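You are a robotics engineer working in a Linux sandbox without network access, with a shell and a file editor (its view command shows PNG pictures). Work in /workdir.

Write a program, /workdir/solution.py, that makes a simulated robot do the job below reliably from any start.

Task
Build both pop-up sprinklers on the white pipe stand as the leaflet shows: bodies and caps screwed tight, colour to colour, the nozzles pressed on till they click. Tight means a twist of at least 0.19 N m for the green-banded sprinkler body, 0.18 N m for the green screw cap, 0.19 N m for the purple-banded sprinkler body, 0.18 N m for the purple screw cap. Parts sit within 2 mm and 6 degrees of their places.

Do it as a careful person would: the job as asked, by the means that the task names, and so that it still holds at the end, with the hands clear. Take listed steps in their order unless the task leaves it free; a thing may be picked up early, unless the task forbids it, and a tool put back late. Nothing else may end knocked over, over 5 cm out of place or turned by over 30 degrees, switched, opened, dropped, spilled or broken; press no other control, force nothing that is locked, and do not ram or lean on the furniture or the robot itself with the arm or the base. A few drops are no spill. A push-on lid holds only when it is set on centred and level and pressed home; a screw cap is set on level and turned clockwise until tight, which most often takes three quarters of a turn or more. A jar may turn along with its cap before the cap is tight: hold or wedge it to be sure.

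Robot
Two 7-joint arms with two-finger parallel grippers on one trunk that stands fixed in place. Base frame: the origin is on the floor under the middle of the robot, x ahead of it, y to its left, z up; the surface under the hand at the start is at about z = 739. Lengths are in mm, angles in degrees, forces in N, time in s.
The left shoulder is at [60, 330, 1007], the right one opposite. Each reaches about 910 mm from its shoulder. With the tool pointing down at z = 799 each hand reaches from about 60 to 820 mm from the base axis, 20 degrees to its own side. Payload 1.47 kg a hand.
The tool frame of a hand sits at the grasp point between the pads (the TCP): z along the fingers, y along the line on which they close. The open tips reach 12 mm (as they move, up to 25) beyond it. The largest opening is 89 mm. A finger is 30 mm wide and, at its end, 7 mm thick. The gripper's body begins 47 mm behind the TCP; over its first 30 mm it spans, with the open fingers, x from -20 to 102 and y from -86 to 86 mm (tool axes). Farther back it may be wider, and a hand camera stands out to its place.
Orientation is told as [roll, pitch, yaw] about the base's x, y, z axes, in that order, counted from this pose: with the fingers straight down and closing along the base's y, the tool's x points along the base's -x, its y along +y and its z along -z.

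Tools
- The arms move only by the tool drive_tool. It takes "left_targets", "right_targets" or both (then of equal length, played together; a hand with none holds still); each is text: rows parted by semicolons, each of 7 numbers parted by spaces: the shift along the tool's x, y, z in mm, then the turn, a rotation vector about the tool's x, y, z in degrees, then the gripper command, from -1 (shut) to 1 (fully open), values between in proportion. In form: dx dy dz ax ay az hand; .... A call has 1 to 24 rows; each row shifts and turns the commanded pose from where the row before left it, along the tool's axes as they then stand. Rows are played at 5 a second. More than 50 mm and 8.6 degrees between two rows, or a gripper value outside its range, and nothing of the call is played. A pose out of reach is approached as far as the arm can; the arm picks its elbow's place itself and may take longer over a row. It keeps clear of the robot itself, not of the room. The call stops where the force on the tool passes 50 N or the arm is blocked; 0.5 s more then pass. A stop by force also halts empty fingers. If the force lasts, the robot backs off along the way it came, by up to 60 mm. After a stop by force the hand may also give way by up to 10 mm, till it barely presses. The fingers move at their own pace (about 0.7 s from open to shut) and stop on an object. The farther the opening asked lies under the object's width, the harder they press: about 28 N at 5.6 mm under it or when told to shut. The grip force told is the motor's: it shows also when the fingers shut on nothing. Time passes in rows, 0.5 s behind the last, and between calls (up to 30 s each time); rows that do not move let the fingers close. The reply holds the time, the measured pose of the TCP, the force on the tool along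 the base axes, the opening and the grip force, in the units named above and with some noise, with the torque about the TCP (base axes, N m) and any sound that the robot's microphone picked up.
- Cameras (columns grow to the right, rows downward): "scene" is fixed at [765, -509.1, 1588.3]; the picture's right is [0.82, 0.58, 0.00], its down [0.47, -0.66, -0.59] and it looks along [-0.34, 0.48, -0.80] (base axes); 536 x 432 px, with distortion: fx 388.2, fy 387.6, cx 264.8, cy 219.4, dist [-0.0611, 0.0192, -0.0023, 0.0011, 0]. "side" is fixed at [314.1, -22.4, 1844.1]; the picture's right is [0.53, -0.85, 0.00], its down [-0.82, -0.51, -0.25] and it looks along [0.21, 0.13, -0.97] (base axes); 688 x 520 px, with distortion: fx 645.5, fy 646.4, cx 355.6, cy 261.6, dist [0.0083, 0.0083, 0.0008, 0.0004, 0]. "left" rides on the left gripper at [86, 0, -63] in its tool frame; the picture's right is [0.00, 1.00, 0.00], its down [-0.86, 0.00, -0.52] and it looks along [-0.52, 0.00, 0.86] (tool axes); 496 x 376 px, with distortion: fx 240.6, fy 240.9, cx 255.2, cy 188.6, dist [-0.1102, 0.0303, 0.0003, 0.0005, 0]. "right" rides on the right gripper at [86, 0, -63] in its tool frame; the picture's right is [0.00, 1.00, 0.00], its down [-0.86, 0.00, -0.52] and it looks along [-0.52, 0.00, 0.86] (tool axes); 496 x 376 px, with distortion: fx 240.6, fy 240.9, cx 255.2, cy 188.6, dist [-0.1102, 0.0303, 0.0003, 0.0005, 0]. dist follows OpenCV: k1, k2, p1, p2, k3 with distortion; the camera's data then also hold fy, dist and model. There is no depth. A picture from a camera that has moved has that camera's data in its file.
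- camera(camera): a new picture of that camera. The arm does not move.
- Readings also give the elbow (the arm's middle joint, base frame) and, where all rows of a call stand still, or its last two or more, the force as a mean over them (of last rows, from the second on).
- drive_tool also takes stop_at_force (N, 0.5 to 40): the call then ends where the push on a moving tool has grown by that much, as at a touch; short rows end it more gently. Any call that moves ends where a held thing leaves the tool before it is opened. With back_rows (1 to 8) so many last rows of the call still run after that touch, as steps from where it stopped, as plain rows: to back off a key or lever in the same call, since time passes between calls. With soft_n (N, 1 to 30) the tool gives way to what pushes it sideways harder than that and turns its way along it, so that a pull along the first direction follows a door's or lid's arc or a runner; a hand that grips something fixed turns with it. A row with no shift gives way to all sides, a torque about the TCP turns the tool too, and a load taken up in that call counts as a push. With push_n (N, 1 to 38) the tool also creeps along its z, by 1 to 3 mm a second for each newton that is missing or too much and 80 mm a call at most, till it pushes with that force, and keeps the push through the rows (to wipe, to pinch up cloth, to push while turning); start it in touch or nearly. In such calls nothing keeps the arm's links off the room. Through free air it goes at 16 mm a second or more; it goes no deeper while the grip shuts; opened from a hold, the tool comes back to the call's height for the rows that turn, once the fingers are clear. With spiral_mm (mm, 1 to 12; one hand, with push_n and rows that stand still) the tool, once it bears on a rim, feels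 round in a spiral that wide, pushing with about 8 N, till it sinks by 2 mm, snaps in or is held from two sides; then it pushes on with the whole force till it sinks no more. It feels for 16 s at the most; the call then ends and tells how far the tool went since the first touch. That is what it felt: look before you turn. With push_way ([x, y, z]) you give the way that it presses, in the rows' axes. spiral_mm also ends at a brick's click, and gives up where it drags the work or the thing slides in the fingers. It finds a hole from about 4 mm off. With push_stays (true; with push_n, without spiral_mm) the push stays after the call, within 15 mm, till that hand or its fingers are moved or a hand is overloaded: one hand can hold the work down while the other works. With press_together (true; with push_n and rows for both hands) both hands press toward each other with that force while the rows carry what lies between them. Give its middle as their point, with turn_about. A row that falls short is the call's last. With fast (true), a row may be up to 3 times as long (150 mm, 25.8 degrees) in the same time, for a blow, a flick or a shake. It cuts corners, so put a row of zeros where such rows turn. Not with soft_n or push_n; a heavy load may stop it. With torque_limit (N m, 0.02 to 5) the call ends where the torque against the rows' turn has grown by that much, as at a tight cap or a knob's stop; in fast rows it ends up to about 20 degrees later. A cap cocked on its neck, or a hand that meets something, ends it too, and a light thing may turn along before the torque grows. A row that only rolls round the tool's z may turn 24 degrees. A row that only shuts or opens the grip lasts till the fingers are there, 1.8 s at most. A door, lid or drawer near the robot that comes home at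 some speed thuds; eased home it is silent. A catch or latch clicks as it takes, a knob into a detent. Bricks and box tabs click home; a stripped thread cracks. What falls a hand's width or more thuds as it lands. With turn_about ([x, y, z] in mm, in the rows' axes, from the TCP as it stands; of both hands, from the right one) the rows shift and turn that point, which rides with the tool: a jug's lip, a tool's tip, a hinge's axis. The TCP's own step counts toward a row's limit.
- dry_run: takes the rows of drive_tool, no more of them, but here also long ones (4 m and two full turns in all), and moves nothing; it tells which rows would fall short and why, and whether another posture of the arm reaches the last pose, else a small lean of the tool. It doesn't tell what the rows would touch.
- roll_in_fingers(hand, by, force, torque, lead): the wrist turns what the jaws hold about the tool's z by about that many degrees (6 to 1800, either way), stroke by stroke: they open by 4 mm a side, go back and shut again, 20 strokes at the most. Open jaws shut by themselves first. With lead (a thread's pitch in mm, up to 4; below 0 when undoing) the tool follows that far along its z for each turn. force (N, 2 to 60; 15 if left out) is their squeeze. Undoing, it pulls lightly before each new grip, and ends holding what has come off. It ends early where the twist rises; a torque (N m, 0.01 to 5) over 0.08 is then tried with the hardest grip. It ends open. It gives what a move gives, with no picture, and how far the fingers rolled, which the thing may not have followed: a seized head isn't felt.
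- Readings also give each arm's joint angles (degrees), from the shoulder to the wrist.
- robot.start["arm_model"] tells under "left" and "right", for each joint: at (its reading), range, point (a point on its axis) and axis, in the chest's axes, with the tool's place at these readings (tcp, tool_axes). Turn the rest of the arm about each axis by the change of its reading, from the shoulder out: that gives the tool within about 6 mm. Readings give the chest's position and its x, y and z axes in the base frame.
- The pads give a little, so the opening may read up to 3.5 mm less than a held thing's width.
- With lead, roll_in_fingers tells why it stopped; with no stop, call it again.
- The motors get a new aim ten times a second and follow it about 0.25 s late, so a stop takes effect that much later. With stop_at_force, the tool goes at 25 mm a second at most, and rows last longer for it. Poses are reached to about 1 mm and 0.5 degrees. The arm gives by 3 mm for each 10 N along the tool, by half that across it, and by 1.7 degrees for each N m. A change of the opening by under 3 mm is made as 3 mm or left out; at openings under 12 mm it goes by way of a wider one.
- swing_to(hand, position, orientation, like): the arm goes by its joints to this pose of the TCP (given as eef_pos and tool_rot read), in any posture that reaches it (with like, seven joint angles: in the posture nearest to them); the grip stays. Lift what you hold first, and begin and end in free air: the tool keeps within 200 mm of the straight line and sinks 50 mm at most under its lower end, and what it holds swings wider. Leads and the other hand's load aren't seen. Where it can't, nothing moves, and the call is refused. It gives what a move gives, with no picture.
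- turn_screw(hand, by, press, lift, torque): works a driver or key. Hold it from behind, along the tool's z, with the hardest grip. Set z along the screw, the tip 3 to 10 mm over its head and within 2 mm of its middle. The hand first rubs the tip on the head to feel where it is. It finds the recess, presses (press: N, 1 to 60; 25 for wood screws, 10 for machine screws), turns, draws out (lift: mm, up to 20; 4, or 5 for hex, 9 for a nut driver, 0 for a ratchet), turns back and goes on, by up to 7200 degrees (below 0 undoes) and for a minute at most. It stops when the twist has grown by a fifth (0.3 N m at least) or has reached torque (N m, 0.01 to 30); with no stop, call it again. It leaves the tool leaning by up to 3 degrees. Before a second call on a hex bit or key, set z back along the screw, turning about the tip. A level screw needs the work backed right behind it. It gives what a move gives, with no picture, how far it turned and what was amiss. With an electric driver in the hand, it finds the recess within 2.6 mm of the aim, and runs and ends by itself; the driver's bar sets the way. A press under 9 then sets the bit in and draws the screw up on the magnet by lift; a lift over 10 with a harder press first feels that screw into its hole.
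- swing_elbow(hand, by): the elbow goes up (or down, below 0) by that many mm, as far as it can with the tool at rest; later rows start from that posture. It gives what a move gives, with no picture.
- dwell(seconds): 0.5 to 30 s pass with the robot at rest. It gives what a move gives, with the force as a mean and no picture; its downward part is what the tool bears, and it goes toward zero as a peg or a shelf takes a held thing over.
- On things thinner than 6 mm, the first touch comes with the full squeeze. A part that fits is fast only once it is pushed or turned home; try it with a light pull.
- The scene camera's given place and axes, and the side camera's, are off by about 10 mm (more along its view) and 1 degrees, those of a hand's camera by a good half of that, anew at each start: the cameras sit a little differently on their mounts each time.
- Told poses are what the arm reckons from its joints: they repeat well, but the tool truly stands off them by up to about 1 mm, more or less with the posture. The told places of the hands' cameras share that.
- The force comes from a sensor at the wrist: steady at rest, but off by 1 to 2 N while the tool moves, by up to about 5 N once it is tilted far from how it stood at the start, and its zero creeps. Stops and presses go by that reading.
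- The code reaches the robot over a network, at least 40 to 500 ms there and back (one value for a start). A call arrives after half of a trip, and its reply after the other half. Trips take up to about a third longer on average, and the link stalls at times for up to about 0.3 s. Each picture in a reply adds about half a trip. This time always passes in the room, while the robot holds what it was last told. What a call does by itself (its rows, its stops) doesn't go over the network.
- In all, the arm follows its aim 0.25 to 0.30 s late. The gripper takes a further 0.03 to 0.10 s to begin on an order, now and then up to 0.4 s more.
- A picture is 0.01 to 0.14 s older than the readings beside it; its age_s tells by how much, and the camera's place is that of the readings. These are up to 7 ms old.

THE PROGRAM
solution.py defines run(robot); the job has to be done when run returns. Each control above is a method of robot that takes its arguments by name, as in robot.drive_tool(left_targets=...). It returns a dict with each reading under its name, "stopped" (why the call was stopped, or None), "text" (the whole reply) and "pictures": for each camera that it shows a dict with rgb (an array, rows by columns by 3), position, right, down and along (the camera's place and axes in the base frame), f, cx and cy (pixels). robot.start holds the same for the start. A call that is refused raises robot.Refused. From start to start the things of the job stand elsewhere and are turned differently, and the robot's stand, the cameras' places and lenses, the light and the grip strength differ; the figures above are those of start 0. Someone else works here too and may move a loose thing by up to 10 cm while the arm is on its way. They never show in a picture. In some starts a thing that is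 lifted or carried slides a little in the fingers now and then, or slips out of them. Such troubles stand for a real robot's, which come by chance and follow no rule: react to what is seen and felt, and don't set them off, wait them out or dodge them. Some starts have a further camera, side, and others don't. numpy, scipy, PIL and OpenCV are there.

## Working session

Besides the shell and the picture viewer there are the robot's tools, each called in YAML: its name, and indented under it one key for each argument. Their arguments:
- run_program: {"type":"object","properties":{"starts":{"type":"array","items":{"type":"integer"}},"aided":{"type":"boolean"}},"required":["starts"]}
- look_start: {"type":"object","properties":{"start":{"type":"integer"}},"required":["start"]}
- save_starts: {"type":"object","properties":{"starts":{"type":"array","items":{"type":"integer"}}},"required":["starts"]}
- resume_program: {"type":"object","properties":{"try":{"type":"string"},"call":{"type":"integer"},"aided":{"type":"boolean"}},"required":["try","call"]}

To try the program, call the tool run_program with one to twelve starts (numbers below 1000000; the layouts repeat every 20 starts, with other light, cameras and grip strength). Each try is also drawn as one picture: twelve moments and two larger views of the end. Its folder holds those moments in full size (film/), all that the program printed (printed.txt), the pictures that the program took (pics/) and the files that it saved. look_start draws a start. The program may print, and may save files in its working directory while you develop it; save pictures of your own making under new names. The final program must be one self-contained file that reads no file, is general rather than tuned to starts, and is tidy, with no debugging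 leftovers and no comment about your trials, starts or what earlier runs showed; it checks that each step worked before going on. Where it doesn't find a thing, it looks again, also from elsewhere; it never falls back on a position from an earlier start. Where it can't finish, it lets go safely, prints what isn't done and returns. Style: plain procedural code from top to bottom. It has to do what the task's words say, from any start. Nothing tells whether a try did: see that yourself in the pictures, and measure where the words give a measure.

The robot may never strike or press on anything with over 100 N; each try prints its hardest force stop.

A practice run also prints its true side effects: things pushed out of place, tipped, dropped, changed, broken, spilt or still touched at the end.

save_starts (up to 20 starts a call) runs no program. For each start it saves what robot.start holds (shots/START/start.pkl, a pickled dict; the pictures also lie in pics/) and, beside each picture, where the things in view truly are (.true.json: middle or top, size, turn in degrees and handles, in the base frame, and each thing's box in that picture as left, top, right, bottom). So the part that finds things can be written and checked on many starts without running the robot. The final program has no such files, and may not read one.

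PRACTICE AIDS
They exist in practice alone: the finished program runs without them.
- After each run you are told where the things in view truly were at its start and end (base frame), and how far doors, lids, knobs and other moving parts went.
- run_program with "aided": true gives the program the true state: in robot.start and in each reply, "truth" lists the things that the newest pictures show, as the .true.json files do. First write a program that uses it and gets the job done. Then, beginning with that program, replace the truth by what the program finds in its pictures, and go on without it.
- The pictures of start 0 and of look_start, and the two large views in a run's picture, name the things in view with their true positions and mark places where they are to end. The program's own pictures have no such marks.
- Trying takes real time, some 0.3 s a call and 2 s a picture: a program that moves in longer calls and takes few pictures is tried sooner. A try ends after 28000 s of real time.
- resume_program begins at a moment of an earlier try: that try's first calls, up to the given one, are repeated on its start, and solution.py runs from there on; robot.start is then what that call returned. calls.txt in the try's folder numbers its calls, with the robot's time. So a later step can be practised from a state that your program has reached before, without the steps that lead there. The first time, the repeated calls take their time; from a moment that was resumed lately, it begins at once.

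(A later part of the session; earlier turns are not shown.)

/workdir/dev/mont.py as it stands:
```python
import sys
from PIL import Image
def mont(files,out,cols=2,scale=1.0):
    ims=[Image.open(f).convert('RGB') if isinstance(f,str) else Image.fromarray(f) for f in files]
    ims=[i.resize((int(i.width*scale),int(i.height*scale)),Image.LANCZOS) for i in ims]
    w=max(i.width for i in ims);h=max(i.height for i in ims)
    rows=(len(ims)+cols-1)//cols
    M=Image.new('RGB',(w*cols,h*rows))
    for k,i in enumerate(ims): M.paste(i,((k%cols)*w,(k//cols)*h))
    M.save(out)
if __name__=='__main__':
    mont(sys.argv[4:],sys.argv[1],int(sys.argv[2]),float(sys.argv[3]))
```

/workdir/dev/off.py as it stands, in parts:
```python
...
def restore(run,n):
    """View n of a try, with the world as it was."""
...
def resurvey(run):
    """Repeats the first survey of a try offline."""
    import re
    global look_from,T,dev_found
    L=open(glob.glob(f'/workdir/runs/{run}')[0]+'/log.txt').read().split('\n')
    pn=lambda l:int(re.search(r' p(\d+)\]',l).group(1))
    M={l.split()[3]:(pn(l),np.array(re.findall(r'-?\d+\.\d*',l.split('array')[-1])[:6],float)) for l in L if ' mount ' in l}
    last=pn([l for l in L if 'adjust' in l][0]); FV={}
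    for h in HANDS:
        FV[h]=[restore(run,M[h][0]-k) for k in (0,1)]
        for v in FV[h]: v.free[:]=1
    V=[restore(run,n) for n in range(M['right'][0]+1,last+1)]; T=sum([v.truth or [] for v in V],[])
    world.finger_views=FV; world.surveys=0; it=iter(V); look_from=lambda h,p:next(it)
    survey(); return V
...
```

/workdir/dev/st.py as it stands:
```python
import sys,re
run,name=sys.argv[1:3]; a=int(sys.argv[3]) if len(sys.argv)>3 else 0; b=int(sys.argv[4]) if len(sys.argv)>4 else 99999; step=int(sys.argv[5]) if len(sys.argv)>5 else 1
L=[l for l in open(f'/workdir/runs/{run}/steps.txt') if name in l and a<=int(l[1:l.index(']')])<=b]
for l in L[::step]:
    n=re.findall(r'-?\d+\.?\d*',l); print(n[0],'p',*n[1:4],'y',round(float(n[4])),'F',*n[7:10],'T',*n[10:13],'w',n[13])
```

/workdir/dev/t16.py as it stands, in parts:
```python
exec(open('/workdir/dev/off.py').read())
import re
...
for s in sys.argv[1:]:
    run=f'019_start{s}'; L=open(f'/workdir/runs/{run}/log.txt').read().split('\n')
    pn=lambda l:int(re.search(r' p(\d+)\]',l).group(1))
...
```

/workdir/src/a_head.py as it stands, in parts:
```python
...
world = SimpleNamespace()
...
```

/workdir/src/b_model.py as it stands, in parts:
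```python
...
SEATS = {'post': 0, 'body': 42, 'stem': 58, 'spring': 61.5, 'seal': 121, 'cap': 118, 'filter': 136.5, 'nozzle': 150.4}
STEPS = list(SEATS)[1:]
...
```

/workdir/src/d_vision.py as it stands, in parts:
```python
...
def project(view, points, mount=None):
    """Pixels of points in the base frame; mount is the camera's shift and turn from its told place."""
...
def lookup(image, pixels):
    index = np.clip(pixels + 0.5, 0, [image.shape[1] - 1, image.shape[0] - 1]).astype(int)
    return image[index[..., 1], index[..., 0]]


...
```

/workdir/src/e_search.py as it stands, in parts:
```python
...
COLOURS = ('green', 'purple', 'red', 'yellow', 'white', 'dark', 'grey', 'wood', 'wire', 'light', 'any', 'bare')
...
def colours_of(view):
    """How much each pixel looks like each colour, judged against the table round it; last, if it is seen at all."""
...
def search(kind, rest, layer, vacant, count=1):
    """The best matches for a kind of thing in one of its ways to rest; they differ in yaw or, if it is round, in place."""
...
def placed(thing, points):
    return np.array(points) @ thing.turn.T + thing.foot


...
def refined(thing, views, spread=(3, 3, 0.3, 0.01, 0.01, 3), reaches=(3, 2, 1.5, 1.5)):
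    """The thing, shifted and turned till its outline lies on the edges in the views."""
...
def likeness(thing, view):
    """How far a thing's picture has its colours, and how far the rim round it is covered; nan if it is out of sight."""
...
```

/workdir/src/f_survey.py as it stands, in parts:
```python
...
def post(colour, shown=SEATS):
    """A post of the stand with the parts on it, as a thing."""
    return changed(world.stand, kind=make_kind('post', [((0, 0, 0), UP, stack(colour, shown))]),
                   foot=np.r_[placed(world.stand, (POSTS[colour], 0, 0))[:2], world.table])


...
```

```bash
cd /workdir && cat > /tmp/a.py <<'E'
import re
for s in (22,23,24,26,32,33,36):
  for name,z0 in (('yellow nozzle',150.4),('red nozzle',185.4)):
    L=[re.findall(r'-?\d+\.?\d*',l) for l in open(f'/workdir/runs/019_start{s}/steps.txt') if name in l]
    F=[(float(n[3])-z0,float(n[9]),float(n[10]),float(n[11])) for n in L]
    k=max(range(len(F)),key=lambda i:F[i][1]); j=min(i for i in range(len(F)) if F[i][1]>1)
    print(s,name[0],' '.join(f'{z:.1f}/{f:.0f}' for z,f,_,_ in F[j-1:k+2]),F[k][2:])
E
python3 /tmp/a.py; grep -B3 -A3 'passe\|50 N' runs/019_start23/log.txt | cut -c1-260; for s in 24 26 33; do grep -B2 'left the tool' runs/019_start$s/log.txt | cut -c1-100; done
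```

```text
22 y 7.8/-0 7.3/2 6.7/4 6.2/5 6.0/7 5.7/9 5.5/10 4.9/14 4.8/15 4.7/16 3.7/18 3.7/20 3.5/21 2.5/23 2.0/23 2.0/20 (0.06, 0.04)
22 r -185.5/-0 -185.5/1 -185.5/5 13.3/-0 12.1/-0 10.0/-0 9.0/-0 7.3/0 7.2/2 6.4/4 6.2/4 5.8/6 5.6/8 5.5/8 5.2/10 5.0/12 4.3/12 4.0/14 3.8/16 3.4/16 3.1/18 -0.4/15 (0.01, 0.05)
23 y 8.4/-0 7.2/2 6.9/3 6.5/5 6.1/6 6.0/9 5.8/10 5.7/11 5.5/14 5.0/16 4.9/17 4.0/18 3.9/19 3.9/20 3.4/22 2.9/23 2.9/21 (0.01, 0.08)
23 r 8.8/1 7.7/2 7.2/4 6.8/5 6.6/7 5.9/8 5.8/10 5.6/12 5.4/14 5.3/15 5.0/18 4.8/20 3.8/20 3.6/23 2.8/23 2.8/22 (0.04, -0.0)
24 y 7.1/0 6.4/2 6.4/4 6.0/8 5.9/9 5.6/11 5.3/14 5.3/16 5.1/17 4.3/18 4.0/21 3.5/22 3.4/24 3.4/22 (0.06, 0.01)
24 r 8.5/0 8.5/2 8.4/5 8.4/6 8.4/8 8.3/10 8.3/12 8.3/15 8.2/16 8.1/18 8.1/20 7.6/21 7.1/22 5.0/22 4.9/24 4.8/21 (0.15, 0.12)
26 y -150.4/-0 -150.6/6 14.0/-0 12.5/0 11.4/0 9.5/0 8.3/0 6.7/2 6.2/2 5.8/5 5.6/6 5.1/9 4.8/11 4.7/13 3.8/14 3.5/16 3.2/18 2.8/20 -0.7/18 (-0.04, -0.02)
26 r 8.4/-0 7.9/1 7.0/3 6.1/5 5.8/8 5.7/10 5.5/12 5.2/14 4.3/16 4.0/17 3.6/19 3.2/22 -0.3/19 (0.02, 0.07)
32 y 7.4/1 6.6/2 6.0/4 5.9/4 5.5/7 5.1/8 4.7/9 4.3/10 3.7/12 3.4/13 3.2/14 -0.1/12 (-0.04, 0.04)
32 r -185.7/-0 -185.8/3 13.5/-0 12.6/-0 10.3/0 9.8/0 8.3/-0 7.4/2 7.0/4 6.7/5 6.0/7 5.8/8 5.7/10 5.6/11 5.4/14 5.3/15 5.1/16 4.2/17 4.2/18 4.0/20 3.8/22 3.5/23 2.4/23 0.8/24 0.8/20 (0.02, -0.03)
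33 y 7.7/-0 7.3/2 6.1/3 6.1/4 5.8/6 5.3/8 4.8/9 4.5/10 4.1/12 3.6/13 3.3/15 1.5/14 (0.06, 0.11)
33 r 7.7/1 7.4/2 6.6/3 5.9/5 5.6/7 5.4/9 5.2/10 4.2/12 4.0/13 3.7/15 3.1/17 3.0/18 -0.2/16 (-0.03, 0.0)
36 y 6.6/0 6.2/2 5.4/4 4.9/6 4.7/8 4.4/10 4.2/11 4.1/13 3.9/14 3.1/17 2.9/17 2.2/20 1.9/21 1.5/22 -2.2/19 (0.11, 0.01)
36 r 7.6/1 6.6/3 6.4/4 5.9/6 5.7/8 5.1/11 4.3/11 4.3/12 3.5/15 3.0/17 0.1/14 (-0.11, 0.01)
[2390 p185]   aim [-0.04 -0.27 -0.  ] 0.7 [-0.02  0.57  0.  ] 0.73
[2409 p185]   FITTED yellow nozzle [0.9 0.  2.9] [-1.3  1.  23.1] False
[2426 p185]   >> stopped in row 9 (left hand): the force on the tool changed by as much as was asked; the commanded pose now lies on the row's line, as far along as the tool got [] {'stop_at_force': 4} 0.0
[2440 p185]   >> stopped in row 1 (left hand): the force on the tool passed its limit at 50 N (the readings are from after the stop); the commanded pose is now the measured one ['heard: snap', 'stops so far: 1, the hardest at 50 N'] {} 0.0
[2440 p185]   tamp [-1.3  0.4  3. ] 1.0 True
[2442 p185]   >>  ['stops so far: 1, the hardest at 50 N'] {} 0.0
[2447 p185]   >>  ['stops so far: 1, the hardest at 50 N'] {} 0.0
[2448 p185]   >>  ['stops so far: 1, the hardest at 50 N'] {} 88.8
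[2449 p186]   TRUTH yellow spray nozzle [589.0, 55.0, 890.0] 37.0 0 [881.0, 899.0]
[2454 p186]   >>  ['stops so far: 1, the hardest at 50 N'] {} 88.8
[2455 p187]   near [('stand', 0.98)]
[2455 p187]   CHECK [-0.39  0.35  0.77] 0.84 0.99
[2455 p187] PLAN red nozzle [ 416. -231.  731.] 6 ('right', 0.0, 15.559473685839805, True)
[2460 p187]   >>  ['stops so far: 1, the hardest at 50 N'] {} 88.8
[2464 p187]   >>  ['stops so far: 1, the hardest at 50 N'] {} 88.8
[2470 p188]   >>  ['stops so far: 1, the hardest at 50 N'] {} 88.8
[2471 p189]   near [('red nozzle', 1.0), ('holder', 0.96)]
[2471 p189]    close red nozzle [ 416. -231.  739.] 0 score 0.79 0.92 1.87 err 0.3 
[2473 p189]   >>  ['stops so far: 1, the hardest at 50 N'] {} 34.8
[2475 p189]   >>  ['stops so far: 1, the hardest at 50 N'] {} 34.8
[2476 p190]   low [ 0.11 -0.43  0.63] z 0.96 0.85 0.76 0.98
[2478 p190]   >>  ['stops so far: 1, the hardest at 50 N'] {'stop_at_force': 5} 34.8
[2479 p190]   >>  ['stops so far: 1, the hardest at 50 N'] {} 34.8
[2480 p190]   >>  ['stops so far: 1, the hardest at 50 N'] {} 34.8
[2481 p190]   >>  ['stops so far: 1, the hardest at 50 N'] {} 34.8
[2482 p190]   >>  ['stops so far: 1, the hardest at 50 N'] {} 34.8
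[2482 p190]   >>  ['stops so far: 1, the hardest at 50 N'] {} 34.8
[2483 p190]   >>  ['stops so far: 1, the hardest at 50 N'] {} 34.8
[2484 p190]   >>  ['stops so far: 1, the hardest at 50 N'] {} 34.8
[2485 p190]   >>  ['stops so far: 1, the hardest at 50 N'] {} 34.8
[2486 p190]   >>  ['stops so far: 1, the hardest at 50 N'] {} 24.8
[2487 p190]   >>  ['stops so far: 1, the hardest at 50 N'] {} 20.8
[2487 p190]   gripped 20.8 20.9 [-0.28 -0.37  0.11  0.24 -0.1   0.2 ] [-0.1  0.   0.  -0.1 -0.  -0.1] [0.3 0.1 0.2]
[2488 p191]   load [-0.  -0.5  0.2  0.9] [0.69] [0.68] 0.6 20.8
[2490 p191]   >>  ['stops so far: 1, the hardest at 50 N'] {} 20.8
[2492 p191]   >>  ['stops so far: 1, the hardest at 50 N'] {} 20.8
[2497 p191]   >>  ['stops so far: 1, the hardest at 50 N'] {} 20.8
[2498 p191]   >>  ['stops so far: 1, the hardest at 50 N'] {} 20.8
[2499 p192]   load [-0.5 -0.7  0.3  0.6] [0.83] [0.81] 1.1 20.8
[2500 p192]   >>  ['stops so far: 1, the hardest at 50 N'] {} 20.8
[2505 p192]   >>  ['stops so far: 1, the hardest at 50 N'] {} 20.8
[2506 p193]   load [-1.5  0.7  0.1  1.1] [0.8] [0.74] 0.6 20.8
[2506 p193]   near [('stand', 0.97)]
[2506 p193]   stand [-0.1 -0.5 -0.1] 1.18
[2507 p193]   >>  ['stops so far: 1, the hardest at 50 N'] {} 20.8
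[2508 p194]   load [-1.4  0.8  0.   0.7] [0.72] [0.69] 0.4 20.8
[2508 p194]   aim [ 0.21 -0.29 -0.  ] 0.69 [-1.61  0.63  0.  ] 0.59
[2510 p194]   >>  ['stops so far: 1, the hardest at 50 N'] {} 20.8
[2511 p194]   >>  ['stops so far: 1, the hardest at 50 N'] {'stop_at_force': 4} 20.8
[2512 p194]   >>  ['stops so far: 1, the hardest at 50 N'] {} 20.8
[2513 p194]   >>  ['stops so far: 1, the hardest at 50 N'] {} 20.8
[2514 p194]   >>  ['stops so far: 1, the hardest at 50 N'] {} 20.8
[2514 p194]   >>  ['stops so far: 1, the hardest at 50 N'] {} 20.8
[2515 p194]   >>  ['stops so far: 1, the hardest at 50 N'] {} 20.8
[2516 p194]   >>  ['stops so far: 1, the hardest at 50 N'] {} 20.8
[2517 p194]   >>  ['stops so far: 1, the hardest at 50 N'] {} 20.8
[2518 p194]   >>  ['stops so far: 1, the hardest at 50 N'] {} 20.8
[2519 p194]   >>  ['stops so far: 1, the hardest at 50 N'] {} 20.8
[2520 p194]   >>  ['stops so far: 1, the hardest at 50 N'] {} 20.8
[2521 p194]   >>  ['stops so far: 1, the hardest at 50 N'] {} 20.8
[2522 p194]   >>  ['stops so far: 1, the hardest at 50 N'] {} 20.8
[2522 p194]   >>  ['stops so far: 1, the hardest at 50 N'] {} 20.8
[2523 p194]   >>  ['stops so far: 1, the hardest at 50 N'] {} 20.8
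[2524 p194]   >>  ['stops so far: 1, the hardest at 50 N'] {} 20.8
[2525 p194]   >>  ['stops so far: 1, the hardest at 50 N'] {} 20.8
[2526 p194]   >>  ['stops so far: 1, the hardest at 50 N'] {} 20.8
[2527 p194]   >>  ['stops so far: 1, the hardest at 50 N'] {} 20.8
[2527 p194]   FITTED red nozzle [-1.1  0.5  2.8] [ 0.8  0.1 23.3] False
[2528 p194]   >>  ['stops so far: 1, the hardest at 50 N'] {} 20.8
[2528 p194]   >>  ['stops so far: 1, the hardest at 50 N'] {} 20.8
[2529 p194]   >>  ['stops so far: 1, the hardest at 50 N'] {} 20.8
[2530 p194]   >>  ['stops so far: 1, the hardest at 50 N'] {} 20.8
[2531 p194]   >>  ['stops so far: 1, the hardest at 50 N'] {} 20.8
[2532 p194]   >>  ['stops so far: 1, the hardest at 50 N'] {} 20.8
[2533 p194]   >>  ['stops so far: 1, the hardest at 50 N'] {} 20.8
[2534 p194]   >>  ['stops so far: 1, the hardest at 50 N'] {} 20.8
[2535 p194]   >>  ['stops so far: 1, the hardest at 50 N'] {} 34.5
[2536 p194]   >>  ['stops so far: 1, the hardest at 50 N'] {} 34.8
[2537 p194]   >>  ['stops so far: 1, the hardest at 50 N'] {} 34.5
[2538 p194]   >>  ['stops so far: 1, the hardest at 50 N'] {} 0.0
[2539 p194]   >>  ['stops so far: 1, the hardest at 50 N'] {} 0.0
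[2541 p194]   >> stopped in row 8 (right hand): the force on the tool changed by as much as was asked; the commanded pose now lies on the row's line, as far along as the tool got ['stops so far: 1, the hardest at 50 N'] {'stop_at_force': 4} 0.0
[2542 p194]   >>  ['stops so far: 1, the hardest at 50 N'] {} 0.0
[2543 p194]   >>  ['stops so far: 1, the hardest at 50 N'] {} 0.0
[2544 p194]   >>  ['stops so far: 1, the hardest at 50 N'] {} 0.0
[2545 p194]   >>  ['stops so far: 1, the hardest at 50 N'] {} 0.0
[2546 p194]   >>  ['stops so far: 1, the hardest at 50 N'] {} 0.0
[2546 p194]   >>  ['stops so far: 1, the hardest at 50 N'] {} 0.0
[2547 p194]   >>  ['stops so far: 1, the hardest at 50 N'] {} 0.0
[2548 p194]   >>  ['stops so far: 1, the hardest at 50 N'] {} 0.0
[2549 p194]   >>  ['stops so far: 1, the hardest at 50 N'] {} 0.0
[2550 p194]   >>  ['stops so far: 1, the hardest at 50 N'] {} 0.0
[2551 p194]   >>  ['stops so far: 1, the hardest at 50 N'] {} 0.0
[2552 p194]   >>  ['stops so far: 1, the hardest at 50 N'] {} 0.0
[2553 p194]   >>  ['stops so far: 1, the hardest at 50 N'] {} 0.0
[2553 p194]   >>  ['stops so far: 1, the hardest at 50 N'] {} 0.0
[2554 p194]   >>  ['heard: snap', 'stops so far: 1, the hardest at 50 N'] {} 0.0
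[2554 p194]   tamp [-0.8  0.1 27. ] 0.4 True
[2556 p194]   >>  ['stops so far: 1, the hardest at 50 N'] {} 0.0
[2561 p194]   >>  ['stops so far: 1, the hardest at 50 N'] {} 0.0
[2562 p194]   >>  ['stops so far: 1, the hardest at 50 N'] {} 88.8
[2564 p195]   TRUTH red spray nozzle [560.0, -61.0, 925.0] -113.0 1 [916.0, 934.0]
[2568 p195]   >>  ['stops so far: 1, the hardest at 50 N'] {} 88.8
[2569 p196]   near [('stand', 0.96)]
[2569 p196]   CHECK [0.45 0.17 0.87] 0.78 0.99
[2574 p196]   >>  ['stops so far: 1, the hardest at 50 N'] {} 88.8
[1771 p103]   gripped 22.9 22.4 [ 0.31  0.52 -0.86 -0.1  -0.3   0.1 ] [0. 0. 0. 0. 0. 0.] [-0.2 -0.2
[1773 p104]   load [-1.2 -0.4  0.3 -0.2] [0.82] [0.74] 1.7 22.9
[1776 p104]   >> stopped in row 6 (left hand): the held thing left the tool; the commanded pose is n
--
[2361 p146]   gripped 23.9 24 [-0.02  0.41  0.28  0.38  0.    0.2 ] [0.1 0.  0.2 0.  0.  0. ] [ 0.  
[2362 p147]   load [ 0.4  0.4  0.  -6.1] [0.51] [0.51] -0.8 23.9
[2370 p147]   >> stopped in row 5 (right hand): the held thing left the tool; the commanded pose is 
--
[3312 p199]   TRUTH load off [ 0.7  0.4 -0.8] tilt 3 0.1
[3312 p199]   load [ 2.8 -2.1 -0.1  1.7] [0.55] [0.48] -0.6 12.8
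[3319 p199]   >> stopped in row 7 (right hand): the held thing left the tool; the commanded pose is 
[218 p19]   gripped 37.2 36.4 [  -0.23   -0.34    0.16 -359.83    0.29    0.3 ] [ 0.  -0.1  0.1  0. 
[220 p20]   load [ 0.2 -1.   0.2  1.6] [0.66] [0.64] 0.8 37.2
[224 p20]   >> stopped in row 5 (left hand): the held thing left the tool; the commanded pose is now
--
[3018 p187]   load [-2.6  4.1 -0.2  0.7] [0.8] [0.53] -1.6 12.9
[3018 p187]   SLID -2.1
[3030 p187]   >> stopped in row 2 (right hand): the held thing left the tool; the commanded pose is 
[3030 p187] RETRY the filter has left the fingers
[3031 p187]   >> stopped in row 1 (right hand): the held thing left the tool; the commanded pose is 
[3031 p187] FELL SHORT right [503. 178. 986. 176.  -0.  -0.] [515. 192. 986. 176.   0.  -9.] [  38. 
[580 p49]   gripped 36.4 36.4 [-0.1  -0.26 -0.19  0.2   0.1   0.3 ] [0. 0. 0. 0. 0. 0.] [ 0.1 -0.   
[581 p50]   load [ 0.3 -1.6 -0.2 -0.4] [0.75] [0.71] 1.2 36.4
[583 p50]   >> stopped in row 6 (right hand): the held thing left the tool; the commanded pose is no
--
[1000 p83]   gripped 16.3 16.6 [  -0.03   -0.06   -0.38 -359.81    0.1    -0.4 ] [-0.1  0.   0.   0.
[1001 p84]   load [ 1.  -3.2  0.2 -0.1] [0.7] [0.62] 1.9 16.3
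[1007 p84]   >> stopped in row 10 (right hand): the held thing left the tool; the commanded pose is 
```

```bash
cd /workdir && cat > dev/t17.py <<'E'
exec(open('/workdir/dev/off.py').read())
import re
log=lambda *a:None
R={}
def measure(colour,role,V):
    world.fitted[colour]=list(SEATS)[:list(SEATS).index(role)+1]
    part=refined(post(colour,[role]),V,(3,3,3,.01,.01,.01),(6,4,3,2,1.5))
    top=part.kind.patches[-1]
    own=[lookup(colours_of(v),project(v,placed(part,top[0]))).mean(0)[COLOURS.index(top[1])] for v in V]
    return [part.support,part.foot[2]-world.table,np.nanmean([likeness(part,v)[0] for v in V]),max(own)]
for s in (22,23,24,26,32,33,36):
    run=f'019_start{s}'; L=open(f'/workdir/runs/{run}/log.txt').read().split('\n')
    pn=lambda l:int(re.search(r' p(\d+)\]',l).group(1))
    for l in L:
        if 'CHECK' in l:
            V=[restore(run,pn(l)-k) for k in (1,0)]
            colour='green' if len(world.fitted['green'])>len(world.fitted['purple']) else 'purple'
            role=world.fitted[colour][-1]; R.setdefault((role,'+'),[]).append(measure(colour,role,V))
            if role!='nozzle':
                nx=STEPS[STEPS.index(role)+1+(role=='stem')]; R.setdefault((nx,'-'),[]).append(measure(colour,nx,V))
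for k in sorted(R): a=np.array(R[k]); print(k,len(a),'min',a.min(0),'med',np.median(a,0),'max',a.max(0))
E
OMP_NUM_THREADS=1 python3 dev/t17.py
```

```text
('body', '+') 14 min [ 0.39 -0.96  0.75  0.93] med [0.62 0.22 0.84 1.  ] max [0.71 2.24 0.87 1.  ]
('cap', '+') 14 min [ 0.41 -1.36  0.63  0.83] med [ 0.75 -0.43  0.64  0.91] max [0.83 1.26 0.65 0.98]
('cap', '-') 14 min [ 0.21 -5.58  0.    0.  ] med [ 0.33 -1.25  0.    0.  ] max [0.47 1.41 0.01 0.02]
('filter', '+') 14 min [0.65 0.1  0.1  0.38] med [0.94 1.12 0.59 1.  ] max [0.98 1.47 0.62 1.  ]
('filter', '-') 14 min [ 0.36 -0.09  0.    0.  ] med [0.46 0.72 0.   0.  ] max [0.5  1.84 0.   0.  ]
('nozzle', '+') 14 min [ 0.27 -0.75  0.72  1.  ] med [0.8  0.68 0.94 1.  ] max [0.86 1.56 0.95 1.  ]
('nozzle', '-') 14 min [ 0.18 -2.55  0.    0.  ] med [ 0.31 -0.41  0.    0.  ] max [0.45 1.72 0.01 0.05]
('seal', '+') 14 min [0.54 0.39 0.18 0.11] med [0.77 1.19 0.39 0.64] max [0.89 2.14 0.59 0.91]
('seal', '-') 14 min [ 0.3  -1.59  0.    0.  ] med [0.38 1.98 0.02 0.06] max [0.46 3.08 0.15 0.34]
('stem', '+') 14 min [ 0.53 -0.82  0.62  0.55] med [0.73 0.33 0.78 0.83] max [0.88 1.41 0.82 0.88]
('stem', '-') 14 min [ 0.08 -1.9   0.01  0.  ] med [0.15 1.05 0.02 0.04] max [0.29 3.46 0.11 0.23]
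```

```bash
cd /workdir && cat > /tmp/a.py <<'E'
import re,numpy as np
for s in (22,23,24,26,32,33,36):
  out=[]
  for name,z0 in (('green body',42),('purple body',42),('green cap',118),('purple cap',153)):
    L=[re.findall(r'-?\d+\.?\d*',l) for l in open(f'/workdir/runs/019_start{s}/steps.txt') if name in l]
    A=np.array([[float(n[i]) for i in (3,4,9,12)] for n in L]); k=max(i for i in range(len(A)) if A[i,0]>z0+11); A=A[k:]
    d=(np.diff(A[:,1])+180)%360-180; d=d[(d<0)&(d>-50)]
    j=min(i for i in range(len(A)) if abs(A[i,1]-A[0,1])>5)
    out.append(f'{-d.sum():.0f}deg {A[j-1,0]-A[:,0].min():.1f}mm')
  print(s,out)
E
python3 /tmp/a.py; python3 dev/st.py 019_start26 "purple body" 0 99999 6 | awk 'NR>1' | head -40;  grep -E 'purple body|SLID|load|aim|stand ' runs/019_start26/log.txt | awk -F'[][ ]' '$2>650 && $2<1500' | grep -v near | cut -c1-130 | head -40
```

```text
22 ['1071deg 3.8mm', '1072deg 5.2mm', '1091deg 8.1mm', '1094deg 9.0mm']
23 ['1074deg 3.1mm', '1074deg 4.1mm', '1087deg 8.4mm', '1090deg 8.9mm']
24 ['1074deg 3.9mm', '1082deg 4.6mm', '1093deg 8.1mm', '1093deg 7.7mm']
26 ['1078deg 3.7mm', '1074deg 3.8mm', '1094deg 8.4mm', '1092deg 7.3mm']
32 ['1073deg 5.9mm', '1080deg 5.9mm', '1093deg 10.3mm', '1091deg 8.5mm']
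33 ['1079deg 6.1mm', '1073deg 6.5mm', '1091deg 6.9mm', '1087deg 10.5mm']
36 ['1075deg 5.0mm', '1076deg 4.1mm', '1091deg 8.9mm', '1099deg 9.4mm']
878 p 0.4 0.7 56. y 128 F 0.2 0.2 0.6 T -0.02 0.02 0. w 36.0
885 p -1. -0.5 55.2 y 128 F 0.5 0.3 0.5 T -0.05 0.07 -0.01 w 36.0
892 p 0.6 0.8 55. y 128 F 0.1 0.3 0.5 T -0.05 0. -0.01 w 36.0
898 p -0.7 0.4 51.9 y 128 F 0.3 0.4 0.6 T -0.06 0.04 0. w 36.0
905 p 0.2 -0.4 51.4 y 128 F 0.1 0.5 1.5 T -0.06 0.04 0.01 w 36.0
912 p 0.1 0.2 51.2 y 128 F -0.5 0.4 3.4 T -0.05 0.08 0. w 36.0
918 p 1. -0.3 51.3 y 128 F 0.6 0.5 3.1 T -0.06 -0.01 0. w 36.0
925 p -0.1 -0.2 51.1 y 128 F 0.3 0.6 1.8 T -0.07 0.04 -0.01 w 36.0
932 p -0.1 -0.7 54.7 y 128 F 0.4 0. 0.8 T -0. 0.06 0. w 36.0
938 p 1.8 2.9 56. y 128 F 0.3 0.3 0.7 T -0.03 0.05 0. w 36.0
945 p -0.3 0.4 52.2 y 128 F 0.4 0.2 0.8 T -0.02 0.04 0. w 36.0
952 p 0.2 0.2 51.4 y 128 F 0.2 -0.4 1.6 T -0.05 0.03 -0. w 36.0
959 p 0.6 0.1 51.3 y 128 F 0.4 0.4 1.7 T -0.05 0.04 -0. w 36.0
965 p 1.6 -0.7 54.6 y 128 F 0.3 0.3 0.9 T -0.05 0.04 0.01 w 36.0
972 p -2.6 0.5 56. y 128 F 0.5 0.4 0.4 T -0.06 0.06 0.01 w 36.0
979 p -0.3 0.2 52.2 y 128 F 0.3 0.5 0.7 T -0.08 0.04 0.01 w 36.0
986 p 0.4 -0.3 51.4 y 128 F 0.4 0.1 1.9 T -0.07 0. -0. w 36.0
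992 p 0.4 0.7 51.3 y 128 F 0.1 1. 3.9 T -0.03 0.08 0. w 36.0
999 p 0.3 -0.4 52.1 y 128 F 0.2 0.3 0.6 T -0.03 0.03 0. w 36.0
1006 p -0.7 1. 52.7 y 128 F 0.4 0.5 0.8 T -0.06 0.05 0.01 w 36.0
1012 p 0.5 0.4 52.1 y 128 F 0.5 0.4 0.7 T -0.06 0.06 0. w 36.0
1019 p 1. -0.3 51.3 y 128 F 0.9 0.5 4.9 T -0.04 0.02 0.01 w 36.0
1026 p -1.5 0.6 51.5 y 128 F 0.5 0.4 0.5 T -0.06 0.05 0.01 w 36.0
1063 p -0. -0.5 0.4 y -32 F 0.1 -0.2 -0. T 0.03 0.02 -0. w 36.0
1129 p -0.1 -0.2 55.1 y 128 F 0.1 0.1 0.2 T -0.01 0.03 -0. w 36.0
1134 p -0.1 -0.1 48. y 128 F -0.8 1.1 -0.1 T -0.06 0.12 0.03 w 36.0
1144 p 0.2 -0. 47.1 y -36 F -1.5 3.2 4.2 T -0.52 -0.15 0.03 w 36.0
1154 p -0.4 0.6 46.4 y -159 F 2.5 -0.4 0.2 T -0.53 0.09 -0. w 36.0
1160 p -0.2 2.4 46.4 y -159 F -0.5 1. -0.4 T -0.54 -0.13 -0.03 w 36.0
1183 p 0.7 2.5 45.7 y 5 F 1. 0.1 3.1 T -0.07 -0.34 0.03 w 37.2
1193 p -0.8 2.7 44.9 y -160 F 2.5 0.4 0.9 T -0.23 -0. -0.01 w 37.2
1214 p -1.1 3.5 46. y 128 F -1.5 0.6 5. T 0.05 0.09 -0.01 w 36.9
1224 p -1.9 3.4 45.5 y 5 F -4.2 1.6 5.4 T -0.08 -0.32 0.04 w 36.9
1234 p -1.2 4.8 44.6 y -159 F 1.5 0.8 1. T -0.17 0.07 -0.05 w 36.9
1255 p -2.4 6.3 45.5 y 127 F -1.9 0.1 5.2 T 0.06 0.17 -0.03 w 37.2
1264 p -2.2 6. 44.9 y 5 F -1.4 -0.2 4.1 T -0.03 -0.27 0.04 w 37.2
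1273 p -3. 5.9 44.5 y -76 F -1.3 0.6 8.9 T -0.27 -0.05 -0.14 w 37.2
1280 p -2.7 5.6 44.5 y -76 F -2. 0.7 11.1 T -0.27 0.04 0.19 w 37.2
1286 p -2.5 5.8 44.4 y -84 F 1.1 -0.9 5.9 T -0.33 -0.25 0.29 w 37.2
1294 p -5.3 8.8 45.1 y -84 F -1. 2. 0.5 T -0.34 -0.24 -0.03 w 37.2
[718 p50] PLAN purple body [ 417. -185.  749.] 211 ('right', -35.0, -3.8138131247623175, False)
[743 p52]    close purple body [ 477. -190.  749.] 90 score 0.7 0.89 1.75 err 0.7 
[769 p54]   load [ 0.5 -1.4 -0.   0.8] [0.73] [0.7] -0.2 37.2
[782 p55]   load [ 0.7 -2.1 -0.1  2.2] [0.77] [0.54] -0.5 37.2
[790 p56]   load [ 0.5 -1.1 -0.   1.3] [0.79] [0.74] 0.0 37.2
[798 p57]   load [-0.1 -0.8  0.1  1.4] [0.83] [0.83] -0.8 37.2
[809 p57] PLAN purple body [472.  78. 730.] 0 ('left', 0.0, 330.0, True)
[834 p59]    close purple body [470.  79. 790.] 0 score 0.52 0.72 1.54 err 1.0 
[849 p61]   load [ 0.3 -0.   0.   0.1] [0.73] [0.73] -0.3 36.0
[858 p62]   TRUTH load off [ 3.2 -0.7  2.8] tilt 12 14.9
[858 p62]   load [ 4.1  0.9  1.3 -0.2] [0.77] [0.5] -5.4 36.0
[858 p62]   SLID -5.1
[867 p63]   TRUTH load off [ 1.7  0.7 -2.7] tilt 3 0.1
[867 p63]   load [ 2.2 -2.8  2.  -0.2] [0.8] [0.8] 0.3 36.0
[867 p63]   stand [-1.3  1.5 -0.2] 1.58
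[872 p64]   TRUTH load off [ 1.8  0.4 -2.5] tilt 3 0.1
[872 p64]   load [ 2.1 -2.7  2.  -0.1] [0.79] [0.79] 0.2 36.0
[872 p64]   aim [ 0.16 -0.2  -0.  ] 0.71 [0. 0. 0.] 0.71
[1030 p64] RETRY the purple body does not go in
[1044 p65]   TRUTH load off [ 2.  -0.5 -3.2] tilt 12 15.0
[1044 p65]   load [ 2.2 -2.8  1.9  0.1] [0.81] [0.81] 0.3 36.0
[1052 p66]   TRUTH load off [ 3.3 -0.1 -3.5] tilt 3 0.4
[1052 p66]   load [ 2.3 -2.5  2.   0.1] [0.75] [0.75] -0.2 36.0
[1058 p67]   TRUTH load off [ 3.5 -0.6 -3.2] tilt 3 0.1
[1058 p67]   load [ 3.3 -3.6  1.6  0.2] [0.84] [0.75] -0.2 36.0
[1068 p67] PLAN purple body [471.  77. 728.] 0 ('left', 0.0, 330.0, True)
[1084 p69]    close purple body [477.  75. 789.] 0 score 0.52 0.71 1.56 err 1.4 
[1098 p71]   load [ 0.4  0.2 -0.   0.1] [0.74] [0.74] -0.6 36.3
[1107 p72]   load [-0.  -0.1  0.1  0.3] [0.77] [0.77] 0.1 36.3
[1116 p73]   load [ 0.2  0.1 -0.1  0.1] [0.82] [0.82] -0.3 36.3
[1116 p73]   stand [-0. -0.  0.] 1.57
[1121 p74]   TRUTH load off [-0.9  0.7  3.5] tilt 1 0.1
[1121 p74]   load [ 0.7  3.5  0.4 -0.3] [0.81] [0.79] -4.3 36.0
[1121 p74]   SLID -3.6
[1121 p74]   aim [ 0.17 -0.04 -0.  ] 0.73 [0. 0. 0.] 0.73
[1285 p74]   FITTED purple body [-3.1  5.8  2.4] [-0.9 -0.2 10.1] False
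[1312 p75]   TRUTH white pipe stand [466.0, 201.0, 757.0] 180.0 0 [730.0, 783.0]
[1353 p80]   load [-0.9  0.2  0.  -0.2] [0.92] [0.92] 0.6 16.5
[1370 p81]   TRUTH load off [-0.4 -0.9 -3.7] tilt 7 7.0
[1370 p81]   load [-1.5 -2.3  0.3  0. ] [0.8] [0.61] 3.5 15.9
```

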